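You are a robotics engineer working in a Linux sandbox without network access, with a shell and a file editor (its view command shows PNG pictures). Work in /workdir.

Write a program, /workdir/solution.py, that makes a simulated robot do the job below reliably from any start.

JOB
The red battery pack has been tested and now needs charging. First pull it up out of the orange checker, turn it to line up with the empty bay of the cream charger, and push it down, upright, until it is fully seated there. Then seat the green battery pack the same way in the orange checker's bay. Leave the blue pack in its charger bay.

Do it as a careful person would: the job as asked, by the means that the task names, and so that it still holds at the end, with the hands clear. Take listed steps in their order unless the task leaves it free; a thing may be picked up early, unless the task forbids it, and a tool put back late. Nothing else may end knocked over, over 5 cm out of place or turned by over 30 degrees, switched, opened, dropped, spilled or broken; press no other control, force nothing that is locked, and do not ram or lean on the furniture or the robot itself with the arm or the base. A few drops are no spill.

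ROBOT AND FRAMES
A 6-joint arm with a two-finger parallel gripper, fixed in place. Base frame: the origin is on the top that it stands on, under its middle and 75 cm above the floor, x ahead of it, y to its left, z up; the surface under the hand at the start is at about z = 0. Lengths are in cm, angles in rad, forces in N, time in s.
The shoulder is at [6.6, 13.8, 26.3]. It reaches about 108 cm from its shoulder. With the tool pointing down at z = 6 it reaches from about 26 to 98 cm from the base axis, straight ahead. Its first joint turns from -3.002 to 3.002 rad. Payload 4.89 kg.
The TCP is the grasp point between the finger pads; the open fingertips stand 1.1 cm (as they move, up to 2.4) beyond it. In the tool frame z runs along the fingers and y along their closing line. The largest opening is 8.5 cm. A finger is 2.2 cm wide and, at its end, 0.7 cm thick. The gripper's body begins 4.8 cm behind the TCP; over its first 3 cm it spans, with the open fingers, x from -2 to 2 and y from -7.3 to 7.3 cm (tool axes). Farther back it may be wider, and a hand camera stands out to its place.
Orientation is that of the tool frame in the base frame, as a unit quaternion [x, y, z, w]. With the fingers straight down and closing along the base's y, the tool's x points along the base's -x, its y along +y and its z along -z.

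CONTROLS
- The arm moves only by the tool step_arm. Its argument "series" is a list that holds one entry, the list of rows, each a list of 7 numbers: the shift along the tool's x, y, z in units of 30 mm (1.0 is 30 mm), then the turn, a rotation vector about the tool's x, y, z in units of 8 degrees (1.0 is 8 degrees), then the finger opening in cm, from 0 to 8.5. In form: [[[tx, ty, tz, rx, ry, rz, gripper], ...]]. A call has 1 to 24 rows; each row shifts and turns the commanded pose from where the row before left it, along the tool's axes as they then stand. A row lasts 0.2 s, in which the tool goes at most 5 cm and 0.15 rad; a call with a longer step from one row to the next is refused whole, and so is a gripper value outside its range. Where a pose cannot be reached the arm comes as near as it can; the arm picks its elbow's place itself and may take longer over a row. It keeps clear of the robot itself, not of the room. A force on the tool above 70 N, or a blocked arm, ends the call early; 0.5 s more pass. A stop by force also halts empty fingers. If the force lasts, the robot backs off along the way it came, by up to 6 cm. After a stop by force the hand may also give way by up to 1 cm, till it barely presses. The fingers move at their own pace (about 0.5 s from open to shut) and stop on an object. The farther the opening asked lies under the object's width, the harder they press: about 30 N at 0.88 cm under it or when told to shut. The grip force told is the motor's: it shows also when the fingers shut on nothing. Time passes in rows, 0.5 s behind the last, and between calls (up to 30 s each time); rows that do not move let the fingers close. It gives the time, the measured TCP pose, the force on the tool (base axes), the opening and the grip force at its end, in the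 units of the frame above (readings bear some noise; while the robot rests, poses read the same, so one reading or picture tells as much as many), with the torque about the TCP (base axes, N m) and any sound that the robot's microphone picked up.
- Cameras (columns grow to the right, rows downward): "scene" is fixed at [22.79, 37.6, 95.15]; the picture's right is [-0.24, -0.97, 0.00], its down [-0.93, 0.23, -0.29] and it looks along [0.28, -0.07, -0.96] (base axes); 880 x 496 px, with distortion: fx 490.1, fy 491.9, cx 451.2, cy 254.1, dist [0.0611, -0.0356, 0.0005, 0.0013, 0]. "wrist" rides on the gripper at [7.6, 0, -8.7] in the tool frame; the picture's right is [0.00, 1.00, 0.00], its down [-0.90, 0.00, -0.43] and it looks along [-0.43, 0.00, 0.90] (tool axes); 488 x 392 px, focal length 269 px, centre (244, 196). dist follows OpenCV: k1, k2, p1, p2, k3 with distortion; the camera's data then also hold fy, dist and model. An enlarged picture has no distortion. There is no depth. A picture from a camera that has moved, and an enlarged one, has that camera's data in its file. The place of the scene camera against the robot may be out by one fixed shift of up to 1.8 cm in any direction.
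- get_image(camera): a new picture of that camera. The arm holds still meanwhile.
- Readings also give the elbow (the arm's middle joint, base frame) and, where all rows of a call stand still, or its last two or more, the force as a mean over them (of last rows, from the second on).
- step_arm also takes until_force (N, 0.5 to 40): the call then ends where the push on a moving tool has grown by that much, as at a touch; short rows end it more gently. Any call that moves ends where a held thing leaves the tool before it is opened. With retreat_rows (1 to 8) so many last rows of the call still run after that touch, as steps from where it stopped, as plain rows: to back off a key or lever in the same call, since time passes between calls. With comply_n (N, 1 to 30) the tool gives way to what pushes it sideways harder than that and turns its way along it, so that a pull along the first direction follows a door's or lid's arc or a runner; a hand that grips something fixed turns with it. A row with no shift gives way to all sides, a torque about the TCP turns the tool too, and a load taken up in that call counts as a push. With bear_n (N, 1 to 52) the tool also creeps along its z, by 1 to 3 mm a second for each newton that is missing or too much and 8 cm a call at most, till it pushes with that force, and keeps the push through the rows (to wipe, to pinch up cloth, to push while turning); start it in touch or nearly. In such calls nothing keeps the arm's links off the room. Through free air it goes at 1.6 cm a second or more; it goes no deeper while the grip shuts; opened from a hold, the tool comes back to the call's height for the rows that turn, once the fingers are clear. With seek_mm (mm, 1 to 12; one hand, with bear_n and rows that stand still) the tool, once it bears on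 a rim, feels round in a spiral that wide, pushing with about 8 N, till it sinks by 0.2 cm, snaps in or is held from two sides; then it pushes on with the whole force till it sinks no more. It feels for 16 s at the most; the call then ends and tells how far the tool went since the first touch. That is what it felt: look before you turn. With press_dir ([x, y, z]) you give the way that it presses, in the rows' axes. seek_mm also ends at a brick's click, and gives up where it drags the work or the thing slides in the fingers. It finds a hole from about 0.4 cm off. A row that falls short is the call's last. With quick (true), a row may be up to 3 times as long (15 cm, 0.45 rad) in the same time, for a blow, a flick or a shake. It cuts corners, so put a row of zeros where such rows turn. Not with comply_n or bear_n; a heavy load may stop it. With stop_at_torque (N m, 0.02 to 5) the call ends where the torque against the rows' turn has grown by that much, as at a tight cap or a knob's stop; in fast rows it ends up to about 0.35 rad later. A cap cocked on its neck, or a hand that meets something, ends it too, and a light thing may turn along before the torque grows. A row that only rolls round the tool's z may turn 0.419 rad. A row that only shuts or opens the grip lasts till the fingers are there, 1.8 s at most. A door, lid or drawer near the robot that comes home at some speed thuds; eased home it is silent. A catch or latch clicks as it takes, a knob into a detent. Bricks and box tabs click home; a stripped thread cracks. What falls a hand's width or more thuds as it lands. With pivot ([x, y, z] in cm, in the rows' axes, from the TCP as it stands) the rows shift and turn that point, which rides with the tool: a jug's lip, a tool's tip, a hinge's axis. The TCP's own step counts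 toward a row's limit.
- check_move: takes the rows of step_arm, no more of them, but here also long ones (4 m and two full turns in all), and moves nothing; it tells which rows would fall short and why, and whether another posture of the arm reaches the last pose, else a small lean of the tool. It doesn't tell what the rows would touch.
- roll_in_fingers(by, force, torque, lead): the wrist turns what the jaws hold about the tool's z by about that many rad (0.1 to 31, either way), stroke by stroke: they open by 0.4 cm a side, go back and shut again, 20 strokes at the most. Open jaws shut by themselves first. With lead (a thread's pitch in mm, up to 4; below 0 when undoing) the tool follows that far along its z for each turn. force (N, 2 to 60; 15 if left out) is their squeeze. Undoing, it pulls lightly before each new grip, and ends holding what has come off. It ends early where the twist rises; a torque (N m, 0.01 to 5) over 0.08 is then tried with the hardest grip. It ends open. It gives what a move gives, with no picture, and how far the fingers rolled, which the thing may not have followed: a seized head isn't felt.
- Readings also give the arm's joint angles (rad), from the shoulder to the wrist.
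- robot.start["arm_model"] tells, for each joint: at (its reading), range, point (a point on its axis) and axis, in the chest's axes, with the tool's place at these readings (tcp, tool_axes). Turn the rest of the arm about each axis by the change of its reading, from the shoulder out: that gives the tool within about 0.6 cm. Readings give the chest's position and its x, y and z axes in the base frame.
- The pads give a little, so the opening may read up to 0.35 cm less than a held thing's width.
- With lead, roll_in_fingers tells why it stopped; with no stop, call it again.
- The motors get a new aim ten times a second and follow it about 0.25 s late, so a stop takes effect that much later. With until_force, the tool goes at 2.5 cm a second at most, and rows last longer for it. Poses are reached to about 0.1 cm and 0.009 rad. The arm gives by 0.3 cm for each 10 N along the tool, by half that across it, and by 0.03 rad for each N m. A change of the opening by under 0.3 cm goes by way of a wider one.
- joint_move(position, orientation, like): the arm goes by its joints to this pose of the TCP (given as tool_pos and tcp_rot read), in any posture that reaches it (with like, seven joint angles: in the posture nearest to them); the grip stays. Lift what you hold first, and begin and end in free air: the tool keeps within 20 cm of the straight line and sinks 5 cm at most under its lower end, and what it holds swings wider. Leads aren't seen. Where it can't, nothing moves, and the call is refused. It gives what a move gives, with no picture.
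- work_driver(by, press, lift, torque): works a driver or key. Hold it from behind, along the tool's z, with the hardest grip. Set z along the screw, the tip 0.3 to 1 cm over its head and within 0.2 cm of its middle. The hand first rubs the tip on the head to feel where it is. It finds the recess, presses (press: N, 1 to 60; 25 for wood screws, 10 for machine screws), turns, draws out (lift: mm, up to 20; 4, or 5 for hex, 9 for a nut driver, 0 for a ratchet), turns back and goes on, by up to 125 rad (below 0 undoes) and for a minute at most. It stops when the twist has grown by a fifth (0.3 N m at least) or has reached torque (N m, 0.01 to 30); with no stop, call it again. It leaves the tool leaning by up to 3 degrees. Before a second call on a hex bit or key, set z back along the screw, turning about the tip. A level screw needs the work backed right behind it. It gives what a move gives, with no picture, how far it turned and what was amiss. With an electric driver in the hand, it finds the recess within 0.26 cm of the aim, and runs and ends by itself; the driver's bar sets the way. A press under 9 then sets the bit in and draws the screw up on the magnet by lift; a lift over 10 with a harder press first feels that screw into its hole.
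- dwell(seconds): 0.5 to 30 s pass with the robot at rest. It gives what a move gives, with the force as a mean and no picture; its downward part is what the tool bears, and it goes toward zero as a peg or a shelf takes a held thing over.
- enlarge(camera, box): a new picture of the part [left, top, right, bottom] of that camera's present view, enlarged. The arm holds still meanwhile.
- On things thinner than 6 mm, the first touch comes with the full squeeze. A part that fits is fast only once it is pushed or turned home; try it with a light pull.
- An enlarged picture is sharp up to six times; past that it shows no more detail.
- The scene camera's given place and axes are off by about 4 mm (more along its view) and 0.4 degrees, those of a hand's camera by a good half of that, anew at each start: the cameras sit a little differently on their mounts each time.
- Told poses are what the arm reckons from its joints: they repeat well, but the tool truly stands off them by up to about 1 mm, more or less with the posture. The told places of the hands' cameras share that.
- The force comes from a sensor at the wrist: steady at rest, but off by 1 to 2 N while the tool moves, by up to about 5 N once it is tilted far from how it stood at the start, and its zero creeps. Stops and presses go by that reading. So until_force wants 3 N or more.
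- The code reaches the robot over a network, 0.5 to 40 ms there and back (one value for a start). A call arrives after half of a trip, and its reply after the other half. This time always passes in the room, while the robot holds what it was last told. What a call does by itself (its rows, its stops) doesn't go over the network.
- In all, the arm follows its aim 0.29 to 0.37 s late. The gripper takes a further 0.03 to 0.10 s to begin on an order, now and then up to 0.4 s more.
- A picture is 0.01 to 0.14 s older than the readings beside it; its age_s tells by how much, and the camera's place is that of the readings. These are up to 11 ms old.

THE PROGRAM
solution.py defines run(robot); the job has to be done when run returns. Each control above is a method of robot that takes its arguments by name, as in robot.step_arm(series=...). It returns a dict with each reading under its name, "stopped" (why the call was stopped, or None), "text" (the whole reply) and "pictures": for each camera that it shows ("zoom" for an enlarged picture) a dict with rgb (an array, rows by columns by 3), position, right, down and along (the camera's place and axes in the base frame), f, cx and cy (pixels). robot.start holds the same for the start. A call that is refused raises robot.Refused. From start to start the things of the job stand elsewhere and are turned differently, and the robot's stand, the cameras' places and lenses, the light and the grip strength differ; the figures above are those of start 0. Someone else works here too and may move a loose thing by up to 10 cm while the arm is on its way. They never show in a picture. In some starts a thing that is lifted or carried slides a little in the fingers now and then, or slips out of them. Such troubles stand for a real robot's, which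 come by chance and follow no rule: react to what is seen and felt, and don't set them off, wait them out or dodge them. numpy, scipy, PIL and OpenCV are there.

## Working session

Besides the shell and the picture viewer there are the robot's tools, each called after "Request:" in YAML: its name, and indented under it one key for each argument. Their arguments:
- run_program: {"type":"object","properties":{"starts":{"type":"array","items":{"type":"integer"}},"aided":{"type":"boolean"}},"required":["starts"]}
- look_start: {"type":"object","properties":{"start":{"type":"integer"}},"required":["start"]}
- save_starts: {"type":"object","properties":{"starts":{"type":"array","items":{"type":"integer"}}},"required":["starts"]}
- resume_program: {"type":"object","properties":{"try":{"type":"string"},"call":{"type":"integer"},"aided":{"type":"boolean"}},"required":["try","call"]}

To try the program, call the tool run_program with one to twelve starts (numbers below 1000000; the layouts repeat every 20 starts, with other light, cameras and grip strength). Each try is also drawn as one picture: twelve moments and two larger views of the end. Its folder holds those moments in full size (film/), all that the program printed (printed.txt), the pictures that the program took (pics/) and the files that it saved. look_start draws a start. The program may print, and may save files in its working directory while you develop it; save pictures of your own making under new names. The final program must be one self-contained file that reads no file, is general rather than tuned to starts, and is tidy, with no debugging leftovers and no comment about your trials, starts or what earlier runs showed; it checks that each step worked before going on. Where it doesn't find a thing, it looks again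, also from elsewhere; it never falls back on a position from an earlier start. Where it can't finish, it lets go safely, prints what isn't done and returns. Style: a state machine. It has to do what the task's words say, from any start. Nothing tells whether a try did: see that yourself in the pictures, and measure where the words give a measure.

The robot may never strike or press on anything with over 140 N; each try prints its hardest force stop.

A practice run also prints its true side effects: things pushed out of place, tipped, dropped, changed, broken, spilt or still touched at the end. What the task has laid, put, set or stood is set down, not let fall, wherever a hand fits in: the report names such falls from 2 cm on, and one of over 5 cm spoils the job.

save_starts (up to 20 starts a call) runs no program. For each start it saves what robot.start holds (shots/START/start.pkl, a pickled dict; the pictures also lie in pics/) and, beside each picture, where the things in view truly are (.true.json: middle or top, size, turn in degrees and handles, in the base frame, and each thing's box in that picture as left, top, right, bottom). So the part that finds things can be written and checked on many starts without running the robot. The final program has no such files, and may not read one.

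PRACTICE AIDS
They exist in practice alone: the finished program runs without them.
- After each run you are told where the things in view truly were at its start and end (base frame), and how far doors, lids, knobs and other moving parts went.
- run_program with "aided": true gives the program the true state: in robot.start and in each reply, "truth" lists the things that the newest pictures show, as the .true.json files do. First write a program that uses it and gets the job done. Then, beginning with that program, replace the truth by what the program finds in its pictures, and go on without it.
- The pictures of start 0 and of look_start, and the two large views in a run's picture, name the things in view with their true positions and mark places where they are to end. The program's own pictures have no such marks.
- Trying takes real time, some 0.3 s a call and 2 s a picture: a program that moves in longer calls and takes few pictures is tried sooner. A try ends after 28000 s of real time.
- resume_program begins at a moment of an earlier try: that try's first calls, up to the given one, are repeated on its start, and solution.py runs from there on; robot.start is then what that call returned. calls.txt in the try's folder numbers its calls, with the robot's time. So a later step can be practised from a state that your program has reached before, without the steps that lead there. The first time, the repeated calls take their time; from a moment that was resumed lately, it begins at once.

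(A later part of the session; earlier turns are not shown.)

```bash
cd /workdir && sed -n 880,1300p solution.py
```

```text
    def look(self, camera="wrist"):
        picture = self.robot.get_image(camera=camera)["pictures"][camera]
        return View(picture, self.calibrations[camera], self.view_from(self.tool).hand)

    def look_closely(self, points, margin=18):
        """An enlarged wrist picture of the part of the view that holds these points."""
        view = self.view_from(self.tool)
        pixels = view.project(points)
        low = np.clip(pixels.min(0) - margin, 0, view.size - 60)
        high = np.clip(pixels.max(0) + margin, low + 60, view.size)
        reply = self.robot.enlarge(camera="wrist", box=[int(value) for value in (*low, *high)])
        return View(reply["pictures"]["zoom"], view.calibration, view.hand)


# ------------------------------------------------------------------------------------------------
# Planning
# ------------------------------------------------------------------------------------------------

CARRY_HEIGHT = RIM_HEIGHT + 1.0  # of a carried pack's lowest point
HOVER_HEIGHT = 13.0  # of the TCP, so that the fingertips pass over any standing pack
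PAD_DEPTH = 1.2  # from the fingertips to the point of the pads that is put on the pack
CAMERA_PLACE = (7.6, 0, -8.7)  # in the tool frame, roughly
HAND_ROOM, WRIST_ROOM = 19.0, 14.5  # how far these may stand out over the work area
BERTH = 6.5  # how far a carried pack keeps from over controls and other packs, where it can
# How much of the shift and of the turn is done halfway: both together, turn first, shift first.
TIMINGS = ((0.5, 0.5), (0, 1), (1, 0))


@dataclass
class Grasp:
    """A way to hold a pack: the tool's pose in the pack's frame, and the fingers' openings."""

    tool: np.ndarray
    width: float
    opening: float
    cost: float

    @property
    def slant(self):
        """The angle between the fingers and the way from the pack's head to its foot."""
        return angle_between(self.tool[:3, 2], -Z)

    @property
    def can_seat(self):
        return self.width == 2 * PACK_HALF[1] and self.slant < 32 * DEG and self.tool[2, 3] > 1.2

    @property
    def can_raise(self):
        return self.slant < 72 * DEG and self.tool[2, 3] > 0


@dataclass
class Plan:
    grasp: Grasp
    goal: np.ndarray
    into_bay: bool


def at_carry_height(pack):
    return shifted(pack, max(CARRY_HEIGHT - lowest_point(pack), 0) * Z)


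def hangs_low(pack):
    return lowest_point(pack) < CARRY_HEIGHT - 0.4


def hovering(tool):
    return at_height(tool, max(HOVER_HEIGHT, tool[2, 3] + 4))


def heading_and_lean(tool):
    """A tool orientation as a turn about the vertical and a lean that rides with that turn."""
    lean = swing(-Z, tool[:3, 2])
    heading = yaw_of(turn(-lean) @ tool[:3, :3] @ TOOL_DOWN)
    return heading, turn(-heading * Z) @ lean


def via_points(start, goal, avoided):
    """Points to go by from start to goal; first those of short ways that keep off some spots."""
    def detour(via):
        cost = np.linalg.norm(via - start) + np.linalg.norm(goal - via)
        for spot, end in product(avoided, (start, goal)):
            wanted = min(BERTH, *(np.linalg.norm((point - spot)[:2]) for point in (start, goal)))
            passing = nearest_on_segment(spot[:2], end[:2], via[:2])
            cost += 4 * max(wanted - np.linalg.norm(passing - spot[:2]), 0)
        return cost

    aside = unit(np.cross(goal - start, Z))
    return sorted((start + share * (goal - start) + offset * aside
                   for offset, share in product((0, -3, 3, -6, 6, -9, 9), (0.5, 0.15, 0.85))),
                  key=detour)


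def sweep(start, goal, via, spin, timing):
    """Tool poses from start to goal by way of a point, turning by spin about the vertical."""
    (heading, lean), (_, end_lean) = heading_and_lean(start), heading_and_lean(goal)
    corners = np.array([start[:3, 3], via, goal[:3, 3]])
    first, second = np.linalg.norm(np.diff(corners, axis=0), axis=1) + 1e-6
    count = int(max((first + second) / 2, 10 * abs(spin), 10 * np.linalg.norm(end_lean - lean))) + 2
    count = min(count, 60) if timing == TIMINGS[0] else min(2 * count, 90)
    path = []
    for share in np.linspace(0, 1, count):
        moved, turned = (np.interp(share, (0, 0.5, 1), (0, middle, 1)) for middle in timing)
        position = [np.interp(moved, (0, first / (first + second), 1), row) for row in corners.T]
        rotation = turn((heading + turned * spin) * Z) @ turn(lean + turned * (end_lean - lean))
        path.append(pose(position, rotation @ TOOL_DOWN))
    return path


def grasps_of(pack):
    """The ways to take a pack at that pose from above, the plainest first."""
    grasps, floor = [], lowest_point(pack)
    rises = (0, 1.0) if pack[2, 3] - floor > 1.7 and tilt_of(pack) > 0.5 else (0,)
    for axis, sign in product((1, 0, 2), (1, -1)):
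        closing, width = sign * pack[:3, axis], 2 * PACK_HALF[axis]
        if abs(closing[2]) > 0.72:
            continue
        down, tip = unit(closing[2] * closing - Z), tip_reach(width)
        stations = (0.0,) if axis == 2 else (0.4, 1.2, 2.2, -1.0, -2.2)
        for lean, (rank, station), rise in product(range(-45, 46, 5), enumerate(stations), rises):
            forward = turn(closing * lean * DEG) @ down
            tool = pose(apply(pack, station * Z) - (tip - PAD_DEPTH) * forward,
                        np.column_stack([np.cross(closing, forward), closing, forward]))
            tips = apply(tool, list(product((-1.1, 1.1), (-width / 2, width / 2), [tip])))
            tool = shifted(tool, (max(floor + 0.3 - tips[:, 2].min(), 0) + rise) * Z)
            # A slip is hard to measure where the camera looks along the pack.
            end_on = abs(unit(apply(tool, CAMERA_PLACE) - pack[:3, 3]) @ pack[:3, 2]) > 0.95
            cost = (abs(lean) / 15 + rank + rise + 3 * abs(closing[2]) + (0.5, 0, 5)[axis]
                    + 3 * end_on)
            for spare, extra in ((2.6, 0), (1.1, 2)):
                grasps.append(Grasp(inverse(pack) @ tool, width, min(width + spare, FULL_OPENING),
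                                    cost + extra))
    return sorted(grasps, key=lambda grasp: grasp.cost)


def rest_poses(spots, rests, yaws=YAWS):
    return [pose(spot + np.abs(rest[2]) @ PACK_HALF * Z, yaw @ rest)
            for spot, rest, yaw in product(spots, rests, yaws)]


@cache
def raising_grasps():
    """The plainest ways to take a pack from each of its sides so as to stand it up."""
    return [grasp for pack in rest_poses([np.zeros(3)], LYING, YAWS[:1])
            for grasp in islice((grasp for grasp in grasps_of(pack) if grasp.can_raise), 10)]


class Bench:
    """What is known of the things on the bench, and the planning of moves among them."""

    def __init__(self, kinematics):
        self.kinematics = kinematics
        self.checker, self.charger = new_checker(), new_charger()
        self.packs = {}
        self.overviews = []
        self.failed_grasps = []
        self.taken_places = []  # where a pack was found to come down on something unseen

    @property
    def devices(self):
        return [device for device in (self.checker, self.charger) if device.frame is not None]

    def pack_boxes(self, without=None):
        return [pack_box(frame) for colour, frame in self.packs.items() if colour != without]

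    def boxes(self, without=None, hollow=True):
        boxes = [box for device in self.devices for box in device.boxes(hollow=hollow)]
        return boxes + self.pack_boxes(without)

    def move_device(self, device, frame):
        """Take in a device's new pose; the packs in its bays go with it."""
        for colour, pack in self.packs.items():
            if any(distance(pack, device.seat(bay)) < 1 for bay in range(len(device.bays))):
                self.packs[colour] = frame @ inverse(device.frame) @ pack
        device.frame = frame

    def beyond_area(self, points):
        """For each point, the level offset by which it lies outside the work area.

        That is the triangle between the robot and the two devices. Tall things that the cameras
        haven't measured may stand round it, so the hand and the wrist stay near it.
        """
        points = np.atleast_2d(points)[:, :2]
        corners = np.array([self.kinematics.shoulder[:2], self.checker.seat(0)[:2, 3],
                            self.charger.seat(self.charger.free_bay)[:2, 3]])
        sides = list(zip(corners, np.roll(corners, -1, axis=0)))
        offsets = np.array([points - nearest_on_segment(points, a, b) for a, b in sides])
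        hands = np.array([np.sign((points - a) @ ((b - a)[::-1] * [-1, 1])) for a, b in sides])
        nearest = offsets[np.linalg.norm(offsets, axis=2).argmin(0), np.arange(len(points))]
        return nearest * (np.abs(hands.sum(0)) < 3)[:, None]

    def overhang(self, points):
        return np.linalg.norm(self.beyond_area(points), axis=1).max()

    def hand_fits(self, tool, grasp, solids):
        """Whether the hand can come straight down to that pose, and shut or open there."""
        posture = self.kinematics.posture(tool)
        if not posture or not self.kinematics.posture(hovering(tool)):
            return False
        _, wrist = posture
        hand = apply(tool, np.vstack([hand_points(grasp.opening), hand_points(grasp.width)]))
        own = self.overhang(tool[:3, 3])
        if (hand[:, 2].min() < 0.1 or self.overhang(hand[::3]) > max(HAND_ROOM, own + 9)
                or wrist[:, 2].min() < 13 or self.overhang(wrist) > max(WRIST_ROOM, own + 2)):
            return False
        low = hand[hand[:, 2] < 10]
        swept = np.vstack([low, low + 1.5 * Z, tool[None, :3, 3]])
        return all(box.gap(swept) > 0.15 and box.gap(wrist) > 8 for box in solids)

    def free_spots(self, near, without, count=10):
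        """Places of bare bench inside the work area, nearest first and well apart."""
        steps = np.arange(-40, 41, 2.0)
        points = np.array([[near[0] + x, near[1] + y, 0] for x, y in product(steps, steps)])
        ranges = np.linalg.norm((points - self.kinematics.shoulder)[:, :2], axis=1)
        inside = np.linalg.norm(self.beyond_area(points), axis=1) < 4
        points = points[inside & (ranges > 38) & (ranges < self.kinematics.span + 6)]
        spots, solids = [], self.boxes(without, hollow=False)
        for point in sorted(points, key=lambda point: np.linalg.norm((point - near)[:2])):
            apart = all(np.linalg.norm(point - spot) > 5 for spot in spots + self.taken_places)
            if len(spots) < count and apart and all(box.gap(point) > 5 for box in solids):
                verdicts = (is_bare(view, point, solids) for view in reversed(self.overviews))
                if next((verdict for verdict in verdicts if verdict is not None), False):
                    spots.append(point)
        return spots

    def can_carry(self, colour, pack, goal, grasp):
        start, end = (at_carry_height(frame) @ grasp.tool for frame in (pack, goal))
        return self.route(start, end, grasp.width, colour, inverse(grasp.tool)) is not None

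    def wrist_travel(self, pack, goal, grasp):
        """How far the last joint has to turn in a carry, and how near to its limit it ends."""
        postures = [self.kinematics.posture(frame @ grasp.tool, slack=0) for frame in (pack, goal)]
        if not all(postures):
            return np.inf
        (start, _), (end, _) = postures
        return abs(end - start) + 0.5 * abs(end)

    def resting_place(self, colour, pack, grasp, goals):
        """The nearest of some poses on the bench that this grasp can leave the pack in."""
        def cost(goal):
            turning = 4 * twist(pack, goal) + 2 * self.wrist_travel(pack, goal, grasp)
            return distance(pack, goal) + turning

        def fits(goal):
            tool = goal @ grasp.tool
            from_above = tool[2, 2] < -0.55 and abs(tool[2, 1]) < 0.1
            return (from_above or goal[2, 2] > 0.9) and self.hand_fits(tool, grasp, solids)

        solids = self.boxes(colour, hollow=False)
        options = islice(filter(fits, sorted(goals, key=cost)), 3)
        return next((goal for goal in options if self.can_carry(colour, pack, goal, grasp)), None)

    def has_failed(self, tool, opening):
        """Whether a grasp has already failed with the fingertips at about the same places."""
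        tips = pose(tip_reach(opening) * Z)
        return any(distance(tool @ tips, old @ tips) < 0.9 and abs(tool[:3, 1] @ old[:3, 1]) > 0.95
                   and abs(opening - old_opening) < 0.3 for old, old_opening in self.failed_grasps)

    def plan(self, colour, seat):
        """How to get the pack into the seat; or else upright; or else to a better place."""
        pack, solids = self.packs[colour], self.boxes(colour, hollow=False)

        def usable(grasp):
            tool = pack @ grasp.tool
            return not self.has_failed(tool, grasp.opening) and self.hand_fits(tool, grasp, solids)

        def can_be_raised(goal):
            return any(self.hand_fits(goal @ grasp.tool, grasp, solids)
                       for grasp in raising_grasps() if goal[2, :3] @ grasp.tool[:3, 2] < -0.7)

        grasps = grasps_of(pack)
        direct = [grasp for grasp in grasps if grasp.can_seat and usable(grasp)
                  and self.hand_fits(seat @ grasp.tool, grasp, solids)]
        direct.sort(key=lambda grasp: grasp.cost + 0.5 * self.wrist_travel(pack, seat, grasp))
        for grasp in direct[:20]:
            if self.can_carry(colour, pack, seat, grasp):
                return Plan(grasp, seat, True)

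        spots = self.free_spots(pack[:3, 3], colour)
        raising = [grasp for grasp in grasps if grasp.can_raise]
        # A pack is laid with its head toward the robot, since it is taken up from that side next.
        lying = [goal for goal in rest_poses(spots, LYING)
                 if goal[:3, 2] @ unit(self.kinematics.shoulder - goal[:3, 3]) > 0.6]
        for candidates, goals in ((raising, rest_poses(spots, UPRIGHT)),
                                  (grasps, list(filter(can_be_raised, lying))), (grasps, lying)):
            for grasp in islice(filter(usable, candidates), 40):
                goal = self.resting_place(colour, pack, grasp, goals)
                if goal is not None:
                    return Plan(grasp, goal, False)
        return None

    def path_is_clear(self, path, load, solids):
        """Whether the arm can follow the path, with the points of the load off the things."""
        slack = 0.3 if self.kinematics.posture(path[0], slack=0.5) else -0.5
        postures = [self.kinematics.posture(tool, slack) for tool in path[1:]]
        if not all(postures) or np.abs(np.diff([p[0] for p in postures])).max(initial=0) > 1:
            return False
        housings = np.array([p[1] for p in postures])
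        if housings[..., 2].min() < 12:
            return False
        points = [apply(tool, load) for tool in path]
        swept = np.vstack(points)
        swept = np.vstack([swept[swept[:, 2] < 11], points[0]])
        return all(box.gap(swept) >= min(0.8, box.gap(points[0]) - 0.1, box.gap(points[-1]) - 0.1)
                   for box in solids)

    def route(self, start, goal, opening, carried=None, in_hand=None):
        """A clear path of tool poses. A carried pack is kept from over controls and other packs."""
        load, solids, avoided = hand_points(opening), self.boxes(carried, hollow=False), []
        if carried:
            load = np.vstack([load, apply(in_hand, PACK_POINTS)])
            avoided += [apply(device.frame, [*device.control, 0]) for device in self.devices]
            avoided += [frame[:3, 3] for colour, frame in self.packs.items() if colour != carried]
        vias = via_points(start[:3, 3], goal[:3, 3], avoided)
        short = wrap(heading_and_lean(goal)[0] - heading_and_lean(start)[0])
        spins = (short, short - np.copysign(2 * np.pi, short))
        for rise, via, spin, timing in product((0, 3, 6), vias[:4], spins, TIMINGS):
            path = [shifted(tool, rise * Z) for tool in sweep(start, goal, via, spin, timing)]
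            if self.path_is_clear([start, *path, goal], load, solids):
                return path + [goal]
        return None

    def level_under(self, pack, colour):
        """The height of the highest thing that a pack would come down on if it slid."""
        outline = [apply(pack, rectangle_edges((-1.55, 1.55, -0.65, 0.65), z, ANY_CHANGE, 0)[:, 0])
                   for z in (-3.15, 0, 3.15)]
        above = np.vstack(outline) * [1, 1, 0] + HOVER_HEIGHT * Z
        drop = min(box.depth(above, -Z).min() for box in self.boxes(colour))
        return max(HOVER_HEIGHT - drop, 0)

    def way_in(self, colour, pack, goal, in_hand):
        """The pose beside a bay from which a pack comes over it without passing a control."""
        others = [frame for name, frame in self.packs.items() if name != colour]

        def cost(stop):
            return (distance(stop, pack) + 50 * any(distance(stop, other) < 7.5 for other in others)
                    + 100 * (self.kinematics.posture(stop @ inverse(in_hand)) is None))

        return min((goal @ pose(offset) for offset in (6.5 * X, -6.5 * X, 5.0 * Y)), key=cost)

    def next_leg(self, colour, tool, in_hand, goal, plan):
        """The tool's path with a held pack, up to where the hold has to be checked again.

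        The devices slide at less than the wrist can feel, and a pack that has slid down unseen
        would shove them. So legs end just before and just after the edge of something higher.
        """
        pack, to_tool, stop = tool @ in_hand, inverse(in_hand), goal
        if plan.into_bay and (distance(pack, goal) > 5 or twist(pack, goal) > 0.3):
            stop = self.way_in(colour, pack, goal, in_hand)
        route = self.route(tool, stop @ to_tool, plan.grasp.width, colour, in_hand)
        if route is None:
            return None
        corners, path = [tool, *route, goal @ to_tool], []
        for a, b in zip(corners, corners[1:]):
            count = int((distance(a, b) + 3 * twist(a, b)) / 0.3) + 1
            path += [between(a, b, (k + 1) / count) for k in range(count)]
        lowest = self.level_under(pack, colour)
        for index, waypoint in enumerate(path):
            level = self.level_under(waypoint @ in_hand, colour)
            if level > lowest + 0.5:
                return path[:index - 5] if index > 15 else path[:index + 4]
            lowest = min(lowest, level)
        return path


# ------------------------------------------------------------------------------------------------
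# The state machine
# ------------------------------------------------------------------------------------------------

SURVEY_HEIGHT, INSPECT_HEIGHT, INSPECT_BACK = 27.0, 15.0, 6.0
# Where to look from for a pack: ahead of and beside its likely place, and the hand's bearing.
VANTAGES = ((-14, 0, 0), (0, 0, 90), (-28, 0, 90), (-28, 0, -90), (0, 0, -90), (5, -15, 0),
            (5, 15, 0))
# The share of its edges that has to be seen to believe in the pose of a thing.
DEVICE_SUPPORT, MOVED_DEVICE_SUPPORT = 0.65, 0.8
PACK_SUPPORT, HELD_PACK_SUPPORT, SLIPPED_PACK_SUPPORT = 0.5, 0.25, 0.65
LEAST_HOLD = 2.0  # how far a pack should reach in between the pads to be carried off
TOUCH_FORCE, SEAT_FORCE, PULL_FORCE = 5.0, 10.0, 25.0
SEAT_TOLERANCE = 0.9
SEAT_OFFSETS = ((0, 0), (0, 0), (0.25, 0), (-0.25, 0), (0, 0.25), (0, -0.25), (0.5, 0), (-0.5, 0))


class State(Enum):
    FIND_DEVICES = auto()
    CALIBRATE = auto()
    MEASURE_CHARGER = auto()
    SURVEY = auto()
    FIND_PACK = auto()
    PLAN = auto()
    GRASP = auto()
    LIFT = auto()
    CARRY = auto()
    INSERT = auto()
    PRESS = auto()
    CHECK_SEAT = auto()
    PUT_ASIDE = auto()
    SET_DOWN = auto()
    RECOVER = auto()
    FIND_BAY = auto()
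    FINAL_CHECK = auto()
    DONE = auto()


MOST_VISITS = {State.FIND_DEVICES: 4, State.PLAN: 50, State.CHECK_SEAT: 8, State.PUT_ASIDE: 12,
               State.FINAL_CHECK: 3}
MOST_VISITS_OTHERWISE = 200


class Job:
    """Each state is the method of its name; it checks its own result and gives the next state."""

    def __init__(self, robot):
        self.robot, self.arm = robot, Arm(robot)
        self.kinematics = Kinematics(robot.start)
        self.bench = Bench(self.kinematics)
        self.targets = {"red": self.bench.charger, "green": self.bench.checker}
        self.to_seat = list(self.targets)
        self.visits = Counter()
        self.course = None  # the plan that is being carried out
        self.in_hand = None  # the held pack's pose in the tool frame
```

```bash
cd /workdir && sed -n 1300,1775p solution.py
```

```text
        self.in_hand = None  # the held pack's pose in the tool frame
        self.misses = 0  # how often the held pack has failed to go into its bay
        self.landings = 0  # how often it has been lowered onto the bench
        self.doubted = []  # poses of a pack that a look on the way to it did not confirm

    def run(self):
        state = State.FIND_DEVICES
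        try:
            while state is not State.DONE:
                self.visits[state] += 1
                if self.visits[state] > MOST_VISITS.get(state, MOST_VISITS_OTHERWISE):
                    raise Stuck(f"too many tries at {state.name}")
                state = getattr(self, state.name.lower())()
            print("Done: the red pack is seated in the charger and the green pack in the checker.")
        except (Stuck, self.robot.Refused) as reason:
            self.give_up(reason)

    @property
    def colour(self):
        return self.to_seat[0]

    @property
    def held_pack(self):
        return self.arm.tool @ self.in_hand

    def seat_of(self, colour):
        return self.targets[colour].seat(self.targets[colour].free_bay)

    # Moving

    def over(self, point, height, bearing, back=0.0):
        """A tool pose over a point, drawn back to the camera's side and kept near the work area."""
        heading = self.kinematics.azimuth(point) + bearing * DEG
        point = point - back * turn(heading * Z) @ X
        outside = self.bench.beyond_area(point)[0]
        position = point[:2] - unit(outside) * max(np.linalg.norm(outside) - 7, 0)
        return self.kinematics.pointing_down([*position, height], heading)

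    def travel(self, goal):
        """Take the empty hand to a pose over the things; True if it got there."""
        for _ in range(2):
            path = None if goal is None else self.bench.route(self.arm.tool, goal, self.arm.opening)
            if path is None:
                return False
            if self.arm.follow(path, TRAVEL_SPEED):
                return True
        return False

    def rise(self):
        tool = self.arm.tool
        if tool[2, 3] < HOVER_HEIGHT - 0.3:
            self.arm.follow([at_height(tool, HOVER_HEIGHT)], CARRY_SPEED)

    def move_pack(self, goals, speed, until_force=None):
        return self.arm.follow([goal @ inverse(self.in_hand) for goal in goals], speed, until_force)

    def let_go(self):
        """Open just as wide as there is room for, draw the hand up and then open it fully."""
        opening = self.course.grasp.opening
        if self.arm.opening == 0:
            opening = max(opening, self.arm.width + 0.8)
        self.arm.set_opening(opening)
        if self.arm.width < self.arm.opening - 0.4:
            self.arm.set_opening(opening)
        self.in_hand = None
        self.rise()
        self.arm.set_opening(FULL_OPENING)

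    def release(self):
        self.bench.packs[self.colour] = self.held_pack
        self.let_go()

    # Sensing

    def is_holding(self):
        return abs(self.arm.width - self.course.grasp.width) < 0.5

    def hold_depth(self):
        return tip_reach(self.arm.width) - apply(self.in_hand, PACK_CORNERS)[:, 2].min()

    def check_hold(self, was_tipped=False):
        """Measure how the pack sits in the fingers; False if it is gone or can't be made out."""
        def has_slipped():
            return distance(seen, pack) > 0.5 or twist(seen, pack) > 0.1

        if not self.is_holding():
            return False
        pack, boxes = self.held_pack, self.bench.boxes(self.colour)
        corners = apply(pack, PACK_CORNERS)
        view = self.arm.look_closely(np.vstack([corners, corners - 3 * Z]))
        pads = self.arm.tool @ pose((tip_reach(self.arm.width) - PAD_DEPTH) * Z)
        seen, support = fit_held_pack(view, self.colour, pack, pads, 0.05, boxes)
        # One view tells a sideways slide poorly, so it is allowed for only with a reason.
        to_beat = 0.0 if was_tipped or has_slipped() else support + 0.1
        if to_beat < 1:
            freer_fit = fit_held_pack(view, self.colour, pack, pads, 0.5, boxes)
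            if freer_fit[1] > to_beat:
                seen, support = freer_fit
        if support < (SLIPPED_PACK_SUPPORT if has_slipped() else HELD_PACK_SUPPORT):
            return False
        self.in_hand = inverse(self.arm.tool) @ seen
        return True

    def overview(self):
        """A whole wrist picture. Devices that it shows to have been moved are followed."""
        view = self.arm.look()
        self.bench.overviews.append(view)
        for device in self.bench.devices:
            self.follow_device(device, view, self.bench.pack_boxes(), least_move=0.6)
        return view

    def follow_device(self, device, view, others, least_move=0.0):
        """Seek a device round its last place in a wide view; True if it was found."""
        frame, support = fit_device([view], device, device.frame, others)
        if support < MOVED_DEVICE_SUPPORT:
            rough = match_device(view, device, device.frame[:3, 3], 14)
            frame, support = fit_device([view], device, rough, others)
        edges = device.edges(apply(inverse(frame), view.eye))
        in_sight = view.shows(apply(frame, edges[:, 0]), others).mean()
        found = support >= MOVED_DEVICE_SUPPORT and in_sight > 0.5
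        if found and distance(frame, device.frame) + 5 * twist(frame, device.frame) > least_move:
            self.bench.move_device(device, frame)
        return found

    def look_at_device(self, device):
        hx, hy = device.half
        corners = list(product((-hx, hx), (-hy, hy), (0, RIM_HEIGHT)))
        return self.arm.look_closely(apply(device.frame, corners))

    def track_device(self, device):
        """Measure a device's pose closely from where the hand is; True if that worked."""
        others = self.bench.pack_boxes()
        if self.in_hand is not None:
            others = self.bench.pack_boxes(self.colour) + [pack_box(self.held_pack)]
        frame, support = fit_device([self.look_at_device(device)], device, device.frame, others)
        has_moved = distance(frame, device.frame) + 5 * twist(frame, device.frame) > 0.4
        if support < (MOVED_DEVICE_SUPPORT if has_moved else DEVICE_SUPPORT):
            return self.follow_device(device, self.arm.look(), others)
        self.bench.move_device(device, frame)
        return True

    def track_pack(self, colour, expected, leeway):
        """Measure a resting pack from where the hand is; False unless it is about as expected."""
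        view = self.arm.look_closely(apply(expected, PACK_CORNERS))
        pack, support = fit_pack([view], colour, [expected], ON_BENCH, self.bench.boxes(colour))
        has_moved = distance(pack, expected) > leeway or twist(pack, expected) > 0.2
        if support < PACK_SUPPORT or has_moved:
            return False
        self.bench.packs[colour] = pack
        return True

    def is_still_there(self, leeway):
        """Check the pack on the way to it; but believe a pose that was measured three times."""
        expected = self.bench.packs[self.colour]
        if self.track_pack(self.colour, expected, leeway):
            return True
        self.doubted.append(expected)
        return sum(distance(expected, old) < 0.4 for old in self.doubted) >= 3

    def sightings(self, view, colour, centre, radius, least_score=0.0):
        """Rough poses of what may be that pack, round a point and near the work area."""
        def wanted(point):
            return np.linalg.norm((point - centre)[:2]) < radius and self.bench.overhang(point) < 32

        found = spot_packs(view, colour, self.bench.boxes(colour), wanted)
        return [pack for pack, score in found if score > least_score]

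    def search(self, colour):
        """Yield places where the pack may be: its last one, then those seen from elsewhere."""
        centre = self.bench.checker.frame[:3, 3]
        if colour in self.bench.packs:
            centre = self.bench.packs.pop(colour)[:3, 3]
            yield centre
        outward = turn(self.kinematics.azimuth(centre) * Z)
        for radius, least_score in ((48, 2 * LEAST_PACK_AREA), (80, 0.0)):
            for ahead, aside, bearing in VANTAGES:
                point = centre + outward @ [ahead, aside, 0]
                if self.travel(self.over(point, SURVEY_HEIGHT, bearing)):
                    seen = self.sightings(self.overview(), colour, centre, radius, least_score)
                    yield from sorted((pack[:3, 3] for pack in seen[:2]),
                                      key=lambda place: np.linalg.norm(place - centre))
            seen = self.sightings(self.arm.look("scene"), colour, centre, radius, least_score)
            yield from (pack[:3, 3] for pack in seen)

    def inspect(self, colour, place):
        """Look at a place from two sides; the pose of the pack if it is at or near that place."""
        eyes, views, rough = [], [], []

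        def worth(tool):
            view = self.arm.view_from(tool)
            around = place + np.array(list(product((-3, 0, 3), (-3, 0, 3), (0, 2))))
            in_sight = view.shows(around, self.bench.boxes(colour)).mean()
            apart = min((angle_between(view.eye - place, eye - place) for eye in eyes), default=0)
            return in_sight + 4 * min(apart, 0.7) - 0.1 * twist(tool, self.arm.tool)

        for _ in range(4):
            tools = [self.over(place, INSPECT_HEIGHT, bearing, INSPECT_BACK)
                     for bearing in range(-150, 151, 30)]
            if not self.travel(max((t for t in tools if t is not None), key=worth, default=None)):
                return None
            overview = self.overview()
            eyes.append(overview.eye)
            seen = self.sightings(overview, colour, place, 15)
            if not seen:
                if len(eyes) > len(views) + 1:
                    return None
                continue
            if np.linalg.norm((seen[0][:3, 3] - place)[:2]) > 5:
                eyes, views, rough = eyes[-1:], [], []
            place = seen[0][:3, 3]
            views.append(self.arm.look_closely(place + 4.5 * np.vstack([np.eye(3), -np.eye(3)])))
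            rough.append(seen[0])
            if len(views) > 1:
                pack, support = fit_loose_pack(views, colour, rough, self.bench.boxes(colour))
                if support > PACK_SUPPORT + 0.15 * (len(views) == 2):
                    return pack
        return None

    def locate(self, colour):
        """Search for a pack and measure its pose; True if it was found."""
        tried = []
        for place in self.search(colour):
            if sum(np.linalg.norm((place - old)[:2]) < 4 for old in tried) < 2:
                tried.append(place)
                pack = self.inspect(colour, place)
                if pack is not None:
                    self.bench.packs[colour] = settled(pack, self.bench.level_under(pack, colour))
                    return True
        return False

    # States

    def find_devices(self):
        """Find both devices with the scene camera, swinging the arm out of its way if need be."""
        home, shoulder = self.arm.tool, pose(self.kinematics.shoulder)
        swings = (0, 25) if self.visits[State.FIND_DEVICES] == 1 else (25, 0)
        missing = [self.bench.checker, self.bench.charger]
        for angle in swings + (50,):
            aside = shoulder @ pose(rotation=turn(angle * DEG * Z)) @ inverse(shoulder) @ home
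            if distance(aside, self.arm.tool) > 1 and not self.travel(aside):
                continue
            view = self.arm.look("scene")
            for device in list(missing):
                rough = match_device(view, device, shoulder[:3, 3], 105)
                frame, support = fit_device([view], device, rough)
                if support > DEVICE_SUPPORT:
                    device.frame = frame
                    missing.remove(device)
            if not missing:
                return State.CALIBRATE
        raise Stuck(f"the {missing[0].name} was not found")

    def calibrate(self):
        """Look at the checker from three sides, to learn both its pose and the wrist camera's."""
        checker, calibration = self.bench.checker, self.arm.calibrations["wrist"]
        if not self.travel(self.over(checker.frame[:3, 3], SURVEY_HEIGHT, -90)):
            return State.FIND_DEVICES
        view = self.arm.look()
        wood, points = view.from_above(checker.frame[:3, 3], 14, 0.0, 0.5)
        gains = calibration.gains * BENCH_RGB / np.median(wood[view.shows(points)], axis=0)
        calibration.gains = gains / gains.mean()
        self.bench.packs["red"] = checker.seat(0)
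        if not self.track_device(checker):
            return State.FIND_DEVICES
        views = [self.look_at_device(checker) for bearing in (-90, 0, 90)
                 if self.travel(self.over(checker.frame[:3, 3], HOVER_HEIGHT, bearing))]
        frame, support = fit_device(views, checker, checker.frame, self.bench.pack_boxes(),
                                    calibration)
        if len(views) < 2 or support < MOVED_DEVICE_SUPPORT:
            calibration.mount = pose()
            return State.FIND_DEVICES
        self.bench.move_device(checker, frame)
        return State.MEASURE_CHARGER

    def measure_charger(self):
        """Measure the charger from near by and see which of its bays holds the blue pack."""
        charger = self.bench.charger
        for bearing in (0, -60, 60):
            vantage = self.over(charger.frame[:3, 3], INSPECT_HEIGHT, bearing, INSPECT_BACK / 2)
            if not (self.travel(vantage) and self.track_device(charger)):
                continue
            view, seats = self.overview(), [charger.seat(bay) for bay in (0, 1)]
            patch = PackPatch(view, "blue", between(*seats, 0.5)[:3, 3], 9, charger.boxes(), 100)
            blue = score_poses([patch], seats)
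            if np.ptp(blue) > 3 * LEAST_PACK_AREA:
                charger.free_bay = int(blue.argmin())
                self.bench.packs["blue"] = seats[blue.argmax()]
                return State.SURVEY
        return State.FIND_DEVICES

    def survey(self):
        """Find the pack that waits for its turn, so that the hand and its load keep clear of it."""
        for colour in self.to_seat[1:]:
            self.locate(colour)
        return State.FIND_PACK

    def find_pack(self):
        if not self.locate(self.colour):
            raise Stuck(f"the {self.colour} pack was not found")
        return State.PLAN

    def plan(self):
        self.course = self.bench.plan(self.colour, self.seat_of(self.colour))
        if self.course is None:
            raise Stuck(f"the hand can't get at the {self.colour} pack where it is")
        return State.GRASP

    def grasp(self):
        """Come down round the pack, seeing before and after that it is in place, and grip it."""
        grasp, packs, colour = self.course.grasp, self.bench.packs, self.colour
        self.arm.opening = grasp.opening
        if self.travel(hovering(packs[colour] @ grasp.tool)):
            if not self.is_still_there(leeway=1.0):
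                return State.RECOVER
            tool = packs[colour] @ grasp.tool
            if self.arm.follow([hovering(tool), tool], FEEL_SPEED, TOUCH_FORCE):
                if not self.is_still_there(leeway=0.6):
                    return State.RECOVER
                self.arm.set_opening(0)
                if self.is_holding():
                    self.in_hand = squared_by_pads(inverse(self.arm.tool) @ packs[colour])
                    self.misses = self.landings = 0
                    in_seat = is_in_seat(self.held_pack, self.seat_of(colour))
                    return State.PRESS if in_seat else State.LIFT
        self.bench.failed_grasps.append((packs[colour] @ grasp.tool, grasp.opening))
        return State.RECOVER

    def lift(self):
        """Pull the pack straight up till it clears the bays; take it afresh if it stays behind."""
        source = self.bench.packs[self.colour]
        snagged = not self.move_pack([at_carry_height(self.held_pack)], FEEL_SPEED, PULL_FORCE)
        if not self.check_hold():
            return State.RECOVER
        if distance(self.held_pack, source) < 2 and (snagged or self.hold_depth() < LEAST_HOLD):
            self.course = Plan(self.course.grasp, at_height(self.held_pack, source[2, 3]), False)
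            return State.SET_DOWN
        return State.LIFT if hangs_low(self.held_pack) else State.CARRY

    def carry(self):
        """Take the pack one leg on toward its goal, turning it on the way, and check the hold."""
        goal = self.seat_of(self.colour) if self.course.into_bay else self.course.goal
        start, goal = self.arm.tool, at_carry_height(goal)
        leg = self.bench.next_leg(self.colour, start, self.in_hand, goal, self.course)
        if leg is None:
            return State.PUT_ASIDE
        self.arm.follow(leg, CARRY_SPEED)
        if not self.check_hold(was_tipped=angle_between(start[2, :3], self.arm.tool[2, :3]) > 0.3):
            return State.RECOVER
        pack = self.held_pack
        if distance(at_height(pack, goal[2, 3]), goal) < 0.7 and twist(pack, goal) < 0.15:
            return State.INSERT if self.course.into_bay else State.SET_DOWN
        return State.LIFT if hangs_low(pack) else State.CARRY

    def insert(self):
        """Line the pack up over the bay, as both are seen now, and lower it till it touches."""
        if self.misses >= len(SEAT_OFFSETS):
            return State.PUT_ASIDE
        offset, device = pose([*SEAT_OFFSETS[self.misses], 0]), self.targets[self.colour]
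        self.misses += 1
        if not self.track_device(device):
            self.move_pack([shifted(self.held_pack, 4 * Z)], CARRY_SPEED)
            return State.CARRY if self.track_device(device) else State.PUT_ASIDE
        seat = self.seat_of(self.colour) @ offset
        above = at_height(seat, self.held_pack[2, 3])
        if distance(self.held_pack, above) > 1.3:
            return State.LIFT
        self.move_pack([above, shifted(seat, -1.4 * Z)], CREEP_SPEED, TOUCH_FORCE)
        if not self.check_hold():
            return State.RECOVER
        return State.PRESS if self.held_pack[2, 3] < seat[2, 3] + SEAT_TOLERANCE else State.LIFT

    def press(self):
        """Push down in small steps till the bay's floor pushes back firmly, then let go."""
        unloaded = min(self.arm.force[2], 1.0)
        for _ in range(6):
            self.arm.follow([shifted(self.arm.tool, -0.55 * Z)], CREEP_SPEED)
            if not self.is_holding():
                return State.RECOVER
            if self.arm.force[2] - unloaded > SEAT_FORCE:
                self.release()
                return State.CHECK_SEAT
        return State.RECOVER

    def check_seat(self):
        """Measure from two sides that the pack stands upright on the floor of its bay."""
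        pack = self.inspect(self.colour, self.seat_of(self.colour)[:3, 3])
        seat = self.seat_of(self.colour)
        if pack is not None and is_in_seat(pack, seat) and pack[2, 3] < seat[2, 3] + 0.3:
            self.bench.packs[self.to_seat.pop(0)] = seat
        return State.FIND_PACK if self.to_seat else State.FINAL_CHECK

    def put_aside(self):
        """Change course to the nearest bare place, to take the pack afresh from there."""
        pack, grasp = self.held_pack, replace(self.course.grasp, tool=inverse(self.in_hand))
        goals = rest_poses(self.bench.free_spots(pack[:3, 3], self.colour), UPRIGHT + LYING)
        goal = self.bench.resting_place(self.colour, pack, grasp, goals)
        if goal is None:
            self.course = Plan(grasp, shifted(pack, -lowest_point(pack) * Z), False)
            return State.SET_DOWN
        self.course = Plan(grasp, goal, False)
        return State.LIFT if hangs_low(pack) else State.CARRY

    def set_down(self):
        """Lower the pack till something bears it and let go, unless the place proves taken."""
        def is_held_up():
            return self.held_pack[2, 3] > goal[2, 3] + 0.5

        goal = self.course.goal
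        self.move_pack([at_height(goal, self.held_pack[2, 3]), shifted(goal, -1.5 * Z)],
                       CREEP_SPEED, TOUCH_FORCE)
        self.landings += 1
        if self.landings == 1 and is_held_up() and self.check_hold() and is_held_up():
            self.bench.taken_places.append(goal[:3, 3] * [1, 1, 0])
            return State.PUT_ASIDE
        self.release()
        return State.FIND_BAY if self.misses else State.FIND_PACK

    def recover(self):
        """After a lost or missed pack: set down what the fingers still pinch, and look anew."""
        packs, lost = self.bench.packs, self.in_hand is not None
        if lost:
            print(f"The {self.colour} pack has slipped; taking it afresh.")
            packs[self.colour] = at_height(self.held_pack, PACK_HALF[2])
            if self.arm.width > 0.5:
                drop = lowest_point(self.held_pack) + 1.0
                self.move_pack([shifted(self.held_pack, -drop * Z)], CREEP_SPEED, TOUCH_FORCE)
        self.let_go()
        if lost and any(distance(packs[self.colour], packs[other]) < 16
                        for other in self.to_seat[1:] if other in packs):
            return State.SURVEY
        return State.FIND_BAY if self.misses else State.FIND_PACK

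    def find_bay(self):
        """After a missed bay: seek its device with the empty hand, as it may have been moved."""
        device, self.misses = self.targets[self.colour], 0
        for bearing in (0, -90, 90):
            if (self.travel(self.over(device.frame[:3, 3], SURVEY_HEIGHT, bearing))
                    and self.follow_device(device, self.overview(), self.bench.pack_boxes())):
                break
        return State.FIND_PACK

    def final_check(self):
        """See that both packs are still in their bays, and leave the hand well clear of them."""
        for colour, device in self.targets.items():
            for bearing in (0, -60, 60):
                bay = self.seat_of(colour)[:3, 3]
                vantage = self.over(bay, INSPECT_HEIGHT, bearing, INSPECT_BACK)
                if (self.travel(vantage) and self.track_device(device)
                        and self.track_pack(colour, self.seat_of(colour), leeway=0.7)):
                    break
            else:
                self.to_seat.append(colour)
        if self.to_seat:
            return State.FIND_PACK
        self.travel(self.over(self.bench.checker.frame[:3, 3], SURVEY_HEIGHT, 0))
        return State.DONE

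    def give_up(self, reason):
        """Set down whatever is held, draw the hand back and say what isn't done."""
        try:
            state = State.PUT_ASIDE
            for _ in range(10):
                if self.in_hand is not None:
                    state = getattr(self, state.name.lower())()
            if self.in_hand is not None:
                self.recover()
            self.rise()
        except self.robot.Refused as refusal:
            print(f"The hand could not be drawn back: {refusal}")
        undone = [f"the {colour} pack is not seated in the {self.targets[colour].name}"
                  for colour in self.to_seat]
        print(f"Not done ({reason}): {'; '.join(undone) or 'the last check is missing'}.")


def run(robot):
    Job(robot).run()
```

```bash
cd /workdir && cmp dev/sol.py solution.py && echo "final build in place" && python3 - <<'E'
import ast,re
src=open('solution.py').read()
t=ast.parse(src)
names=set()
for n in ast.walk(t):
    if isinstance(n,(ast.FunctionDef,ast.ClassDef)): names.add(n.name)
    elif isinstance(n,ast.Name) and isinstance(n.ctx,ast.Store): names.add(n.id)
    elif isinstance(n,ast.Attribute) and isinstance(n.ctx,ast.Store): names.add(n.attr)
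    elif isinstance(n,(ast.Import,ast.ImportFrom)):
        for a in n.names: names.add(a.asname or a.name)
print([x for x in sorted(names) if len(re.findall(r'\b'+x+r'\b',src))<2])
print(re.findall(r'open\(|pickle|truth|debug|TODO',src))
E
```

```text
final build in place
['calibrate', 'check_seat', 'final_check', 'find_bay', 'find_devices', 'find_pack', 'insert', 'lift', 'measure_charger', 'press', 'put_aside', 'set_down', 'survey']
[]
```

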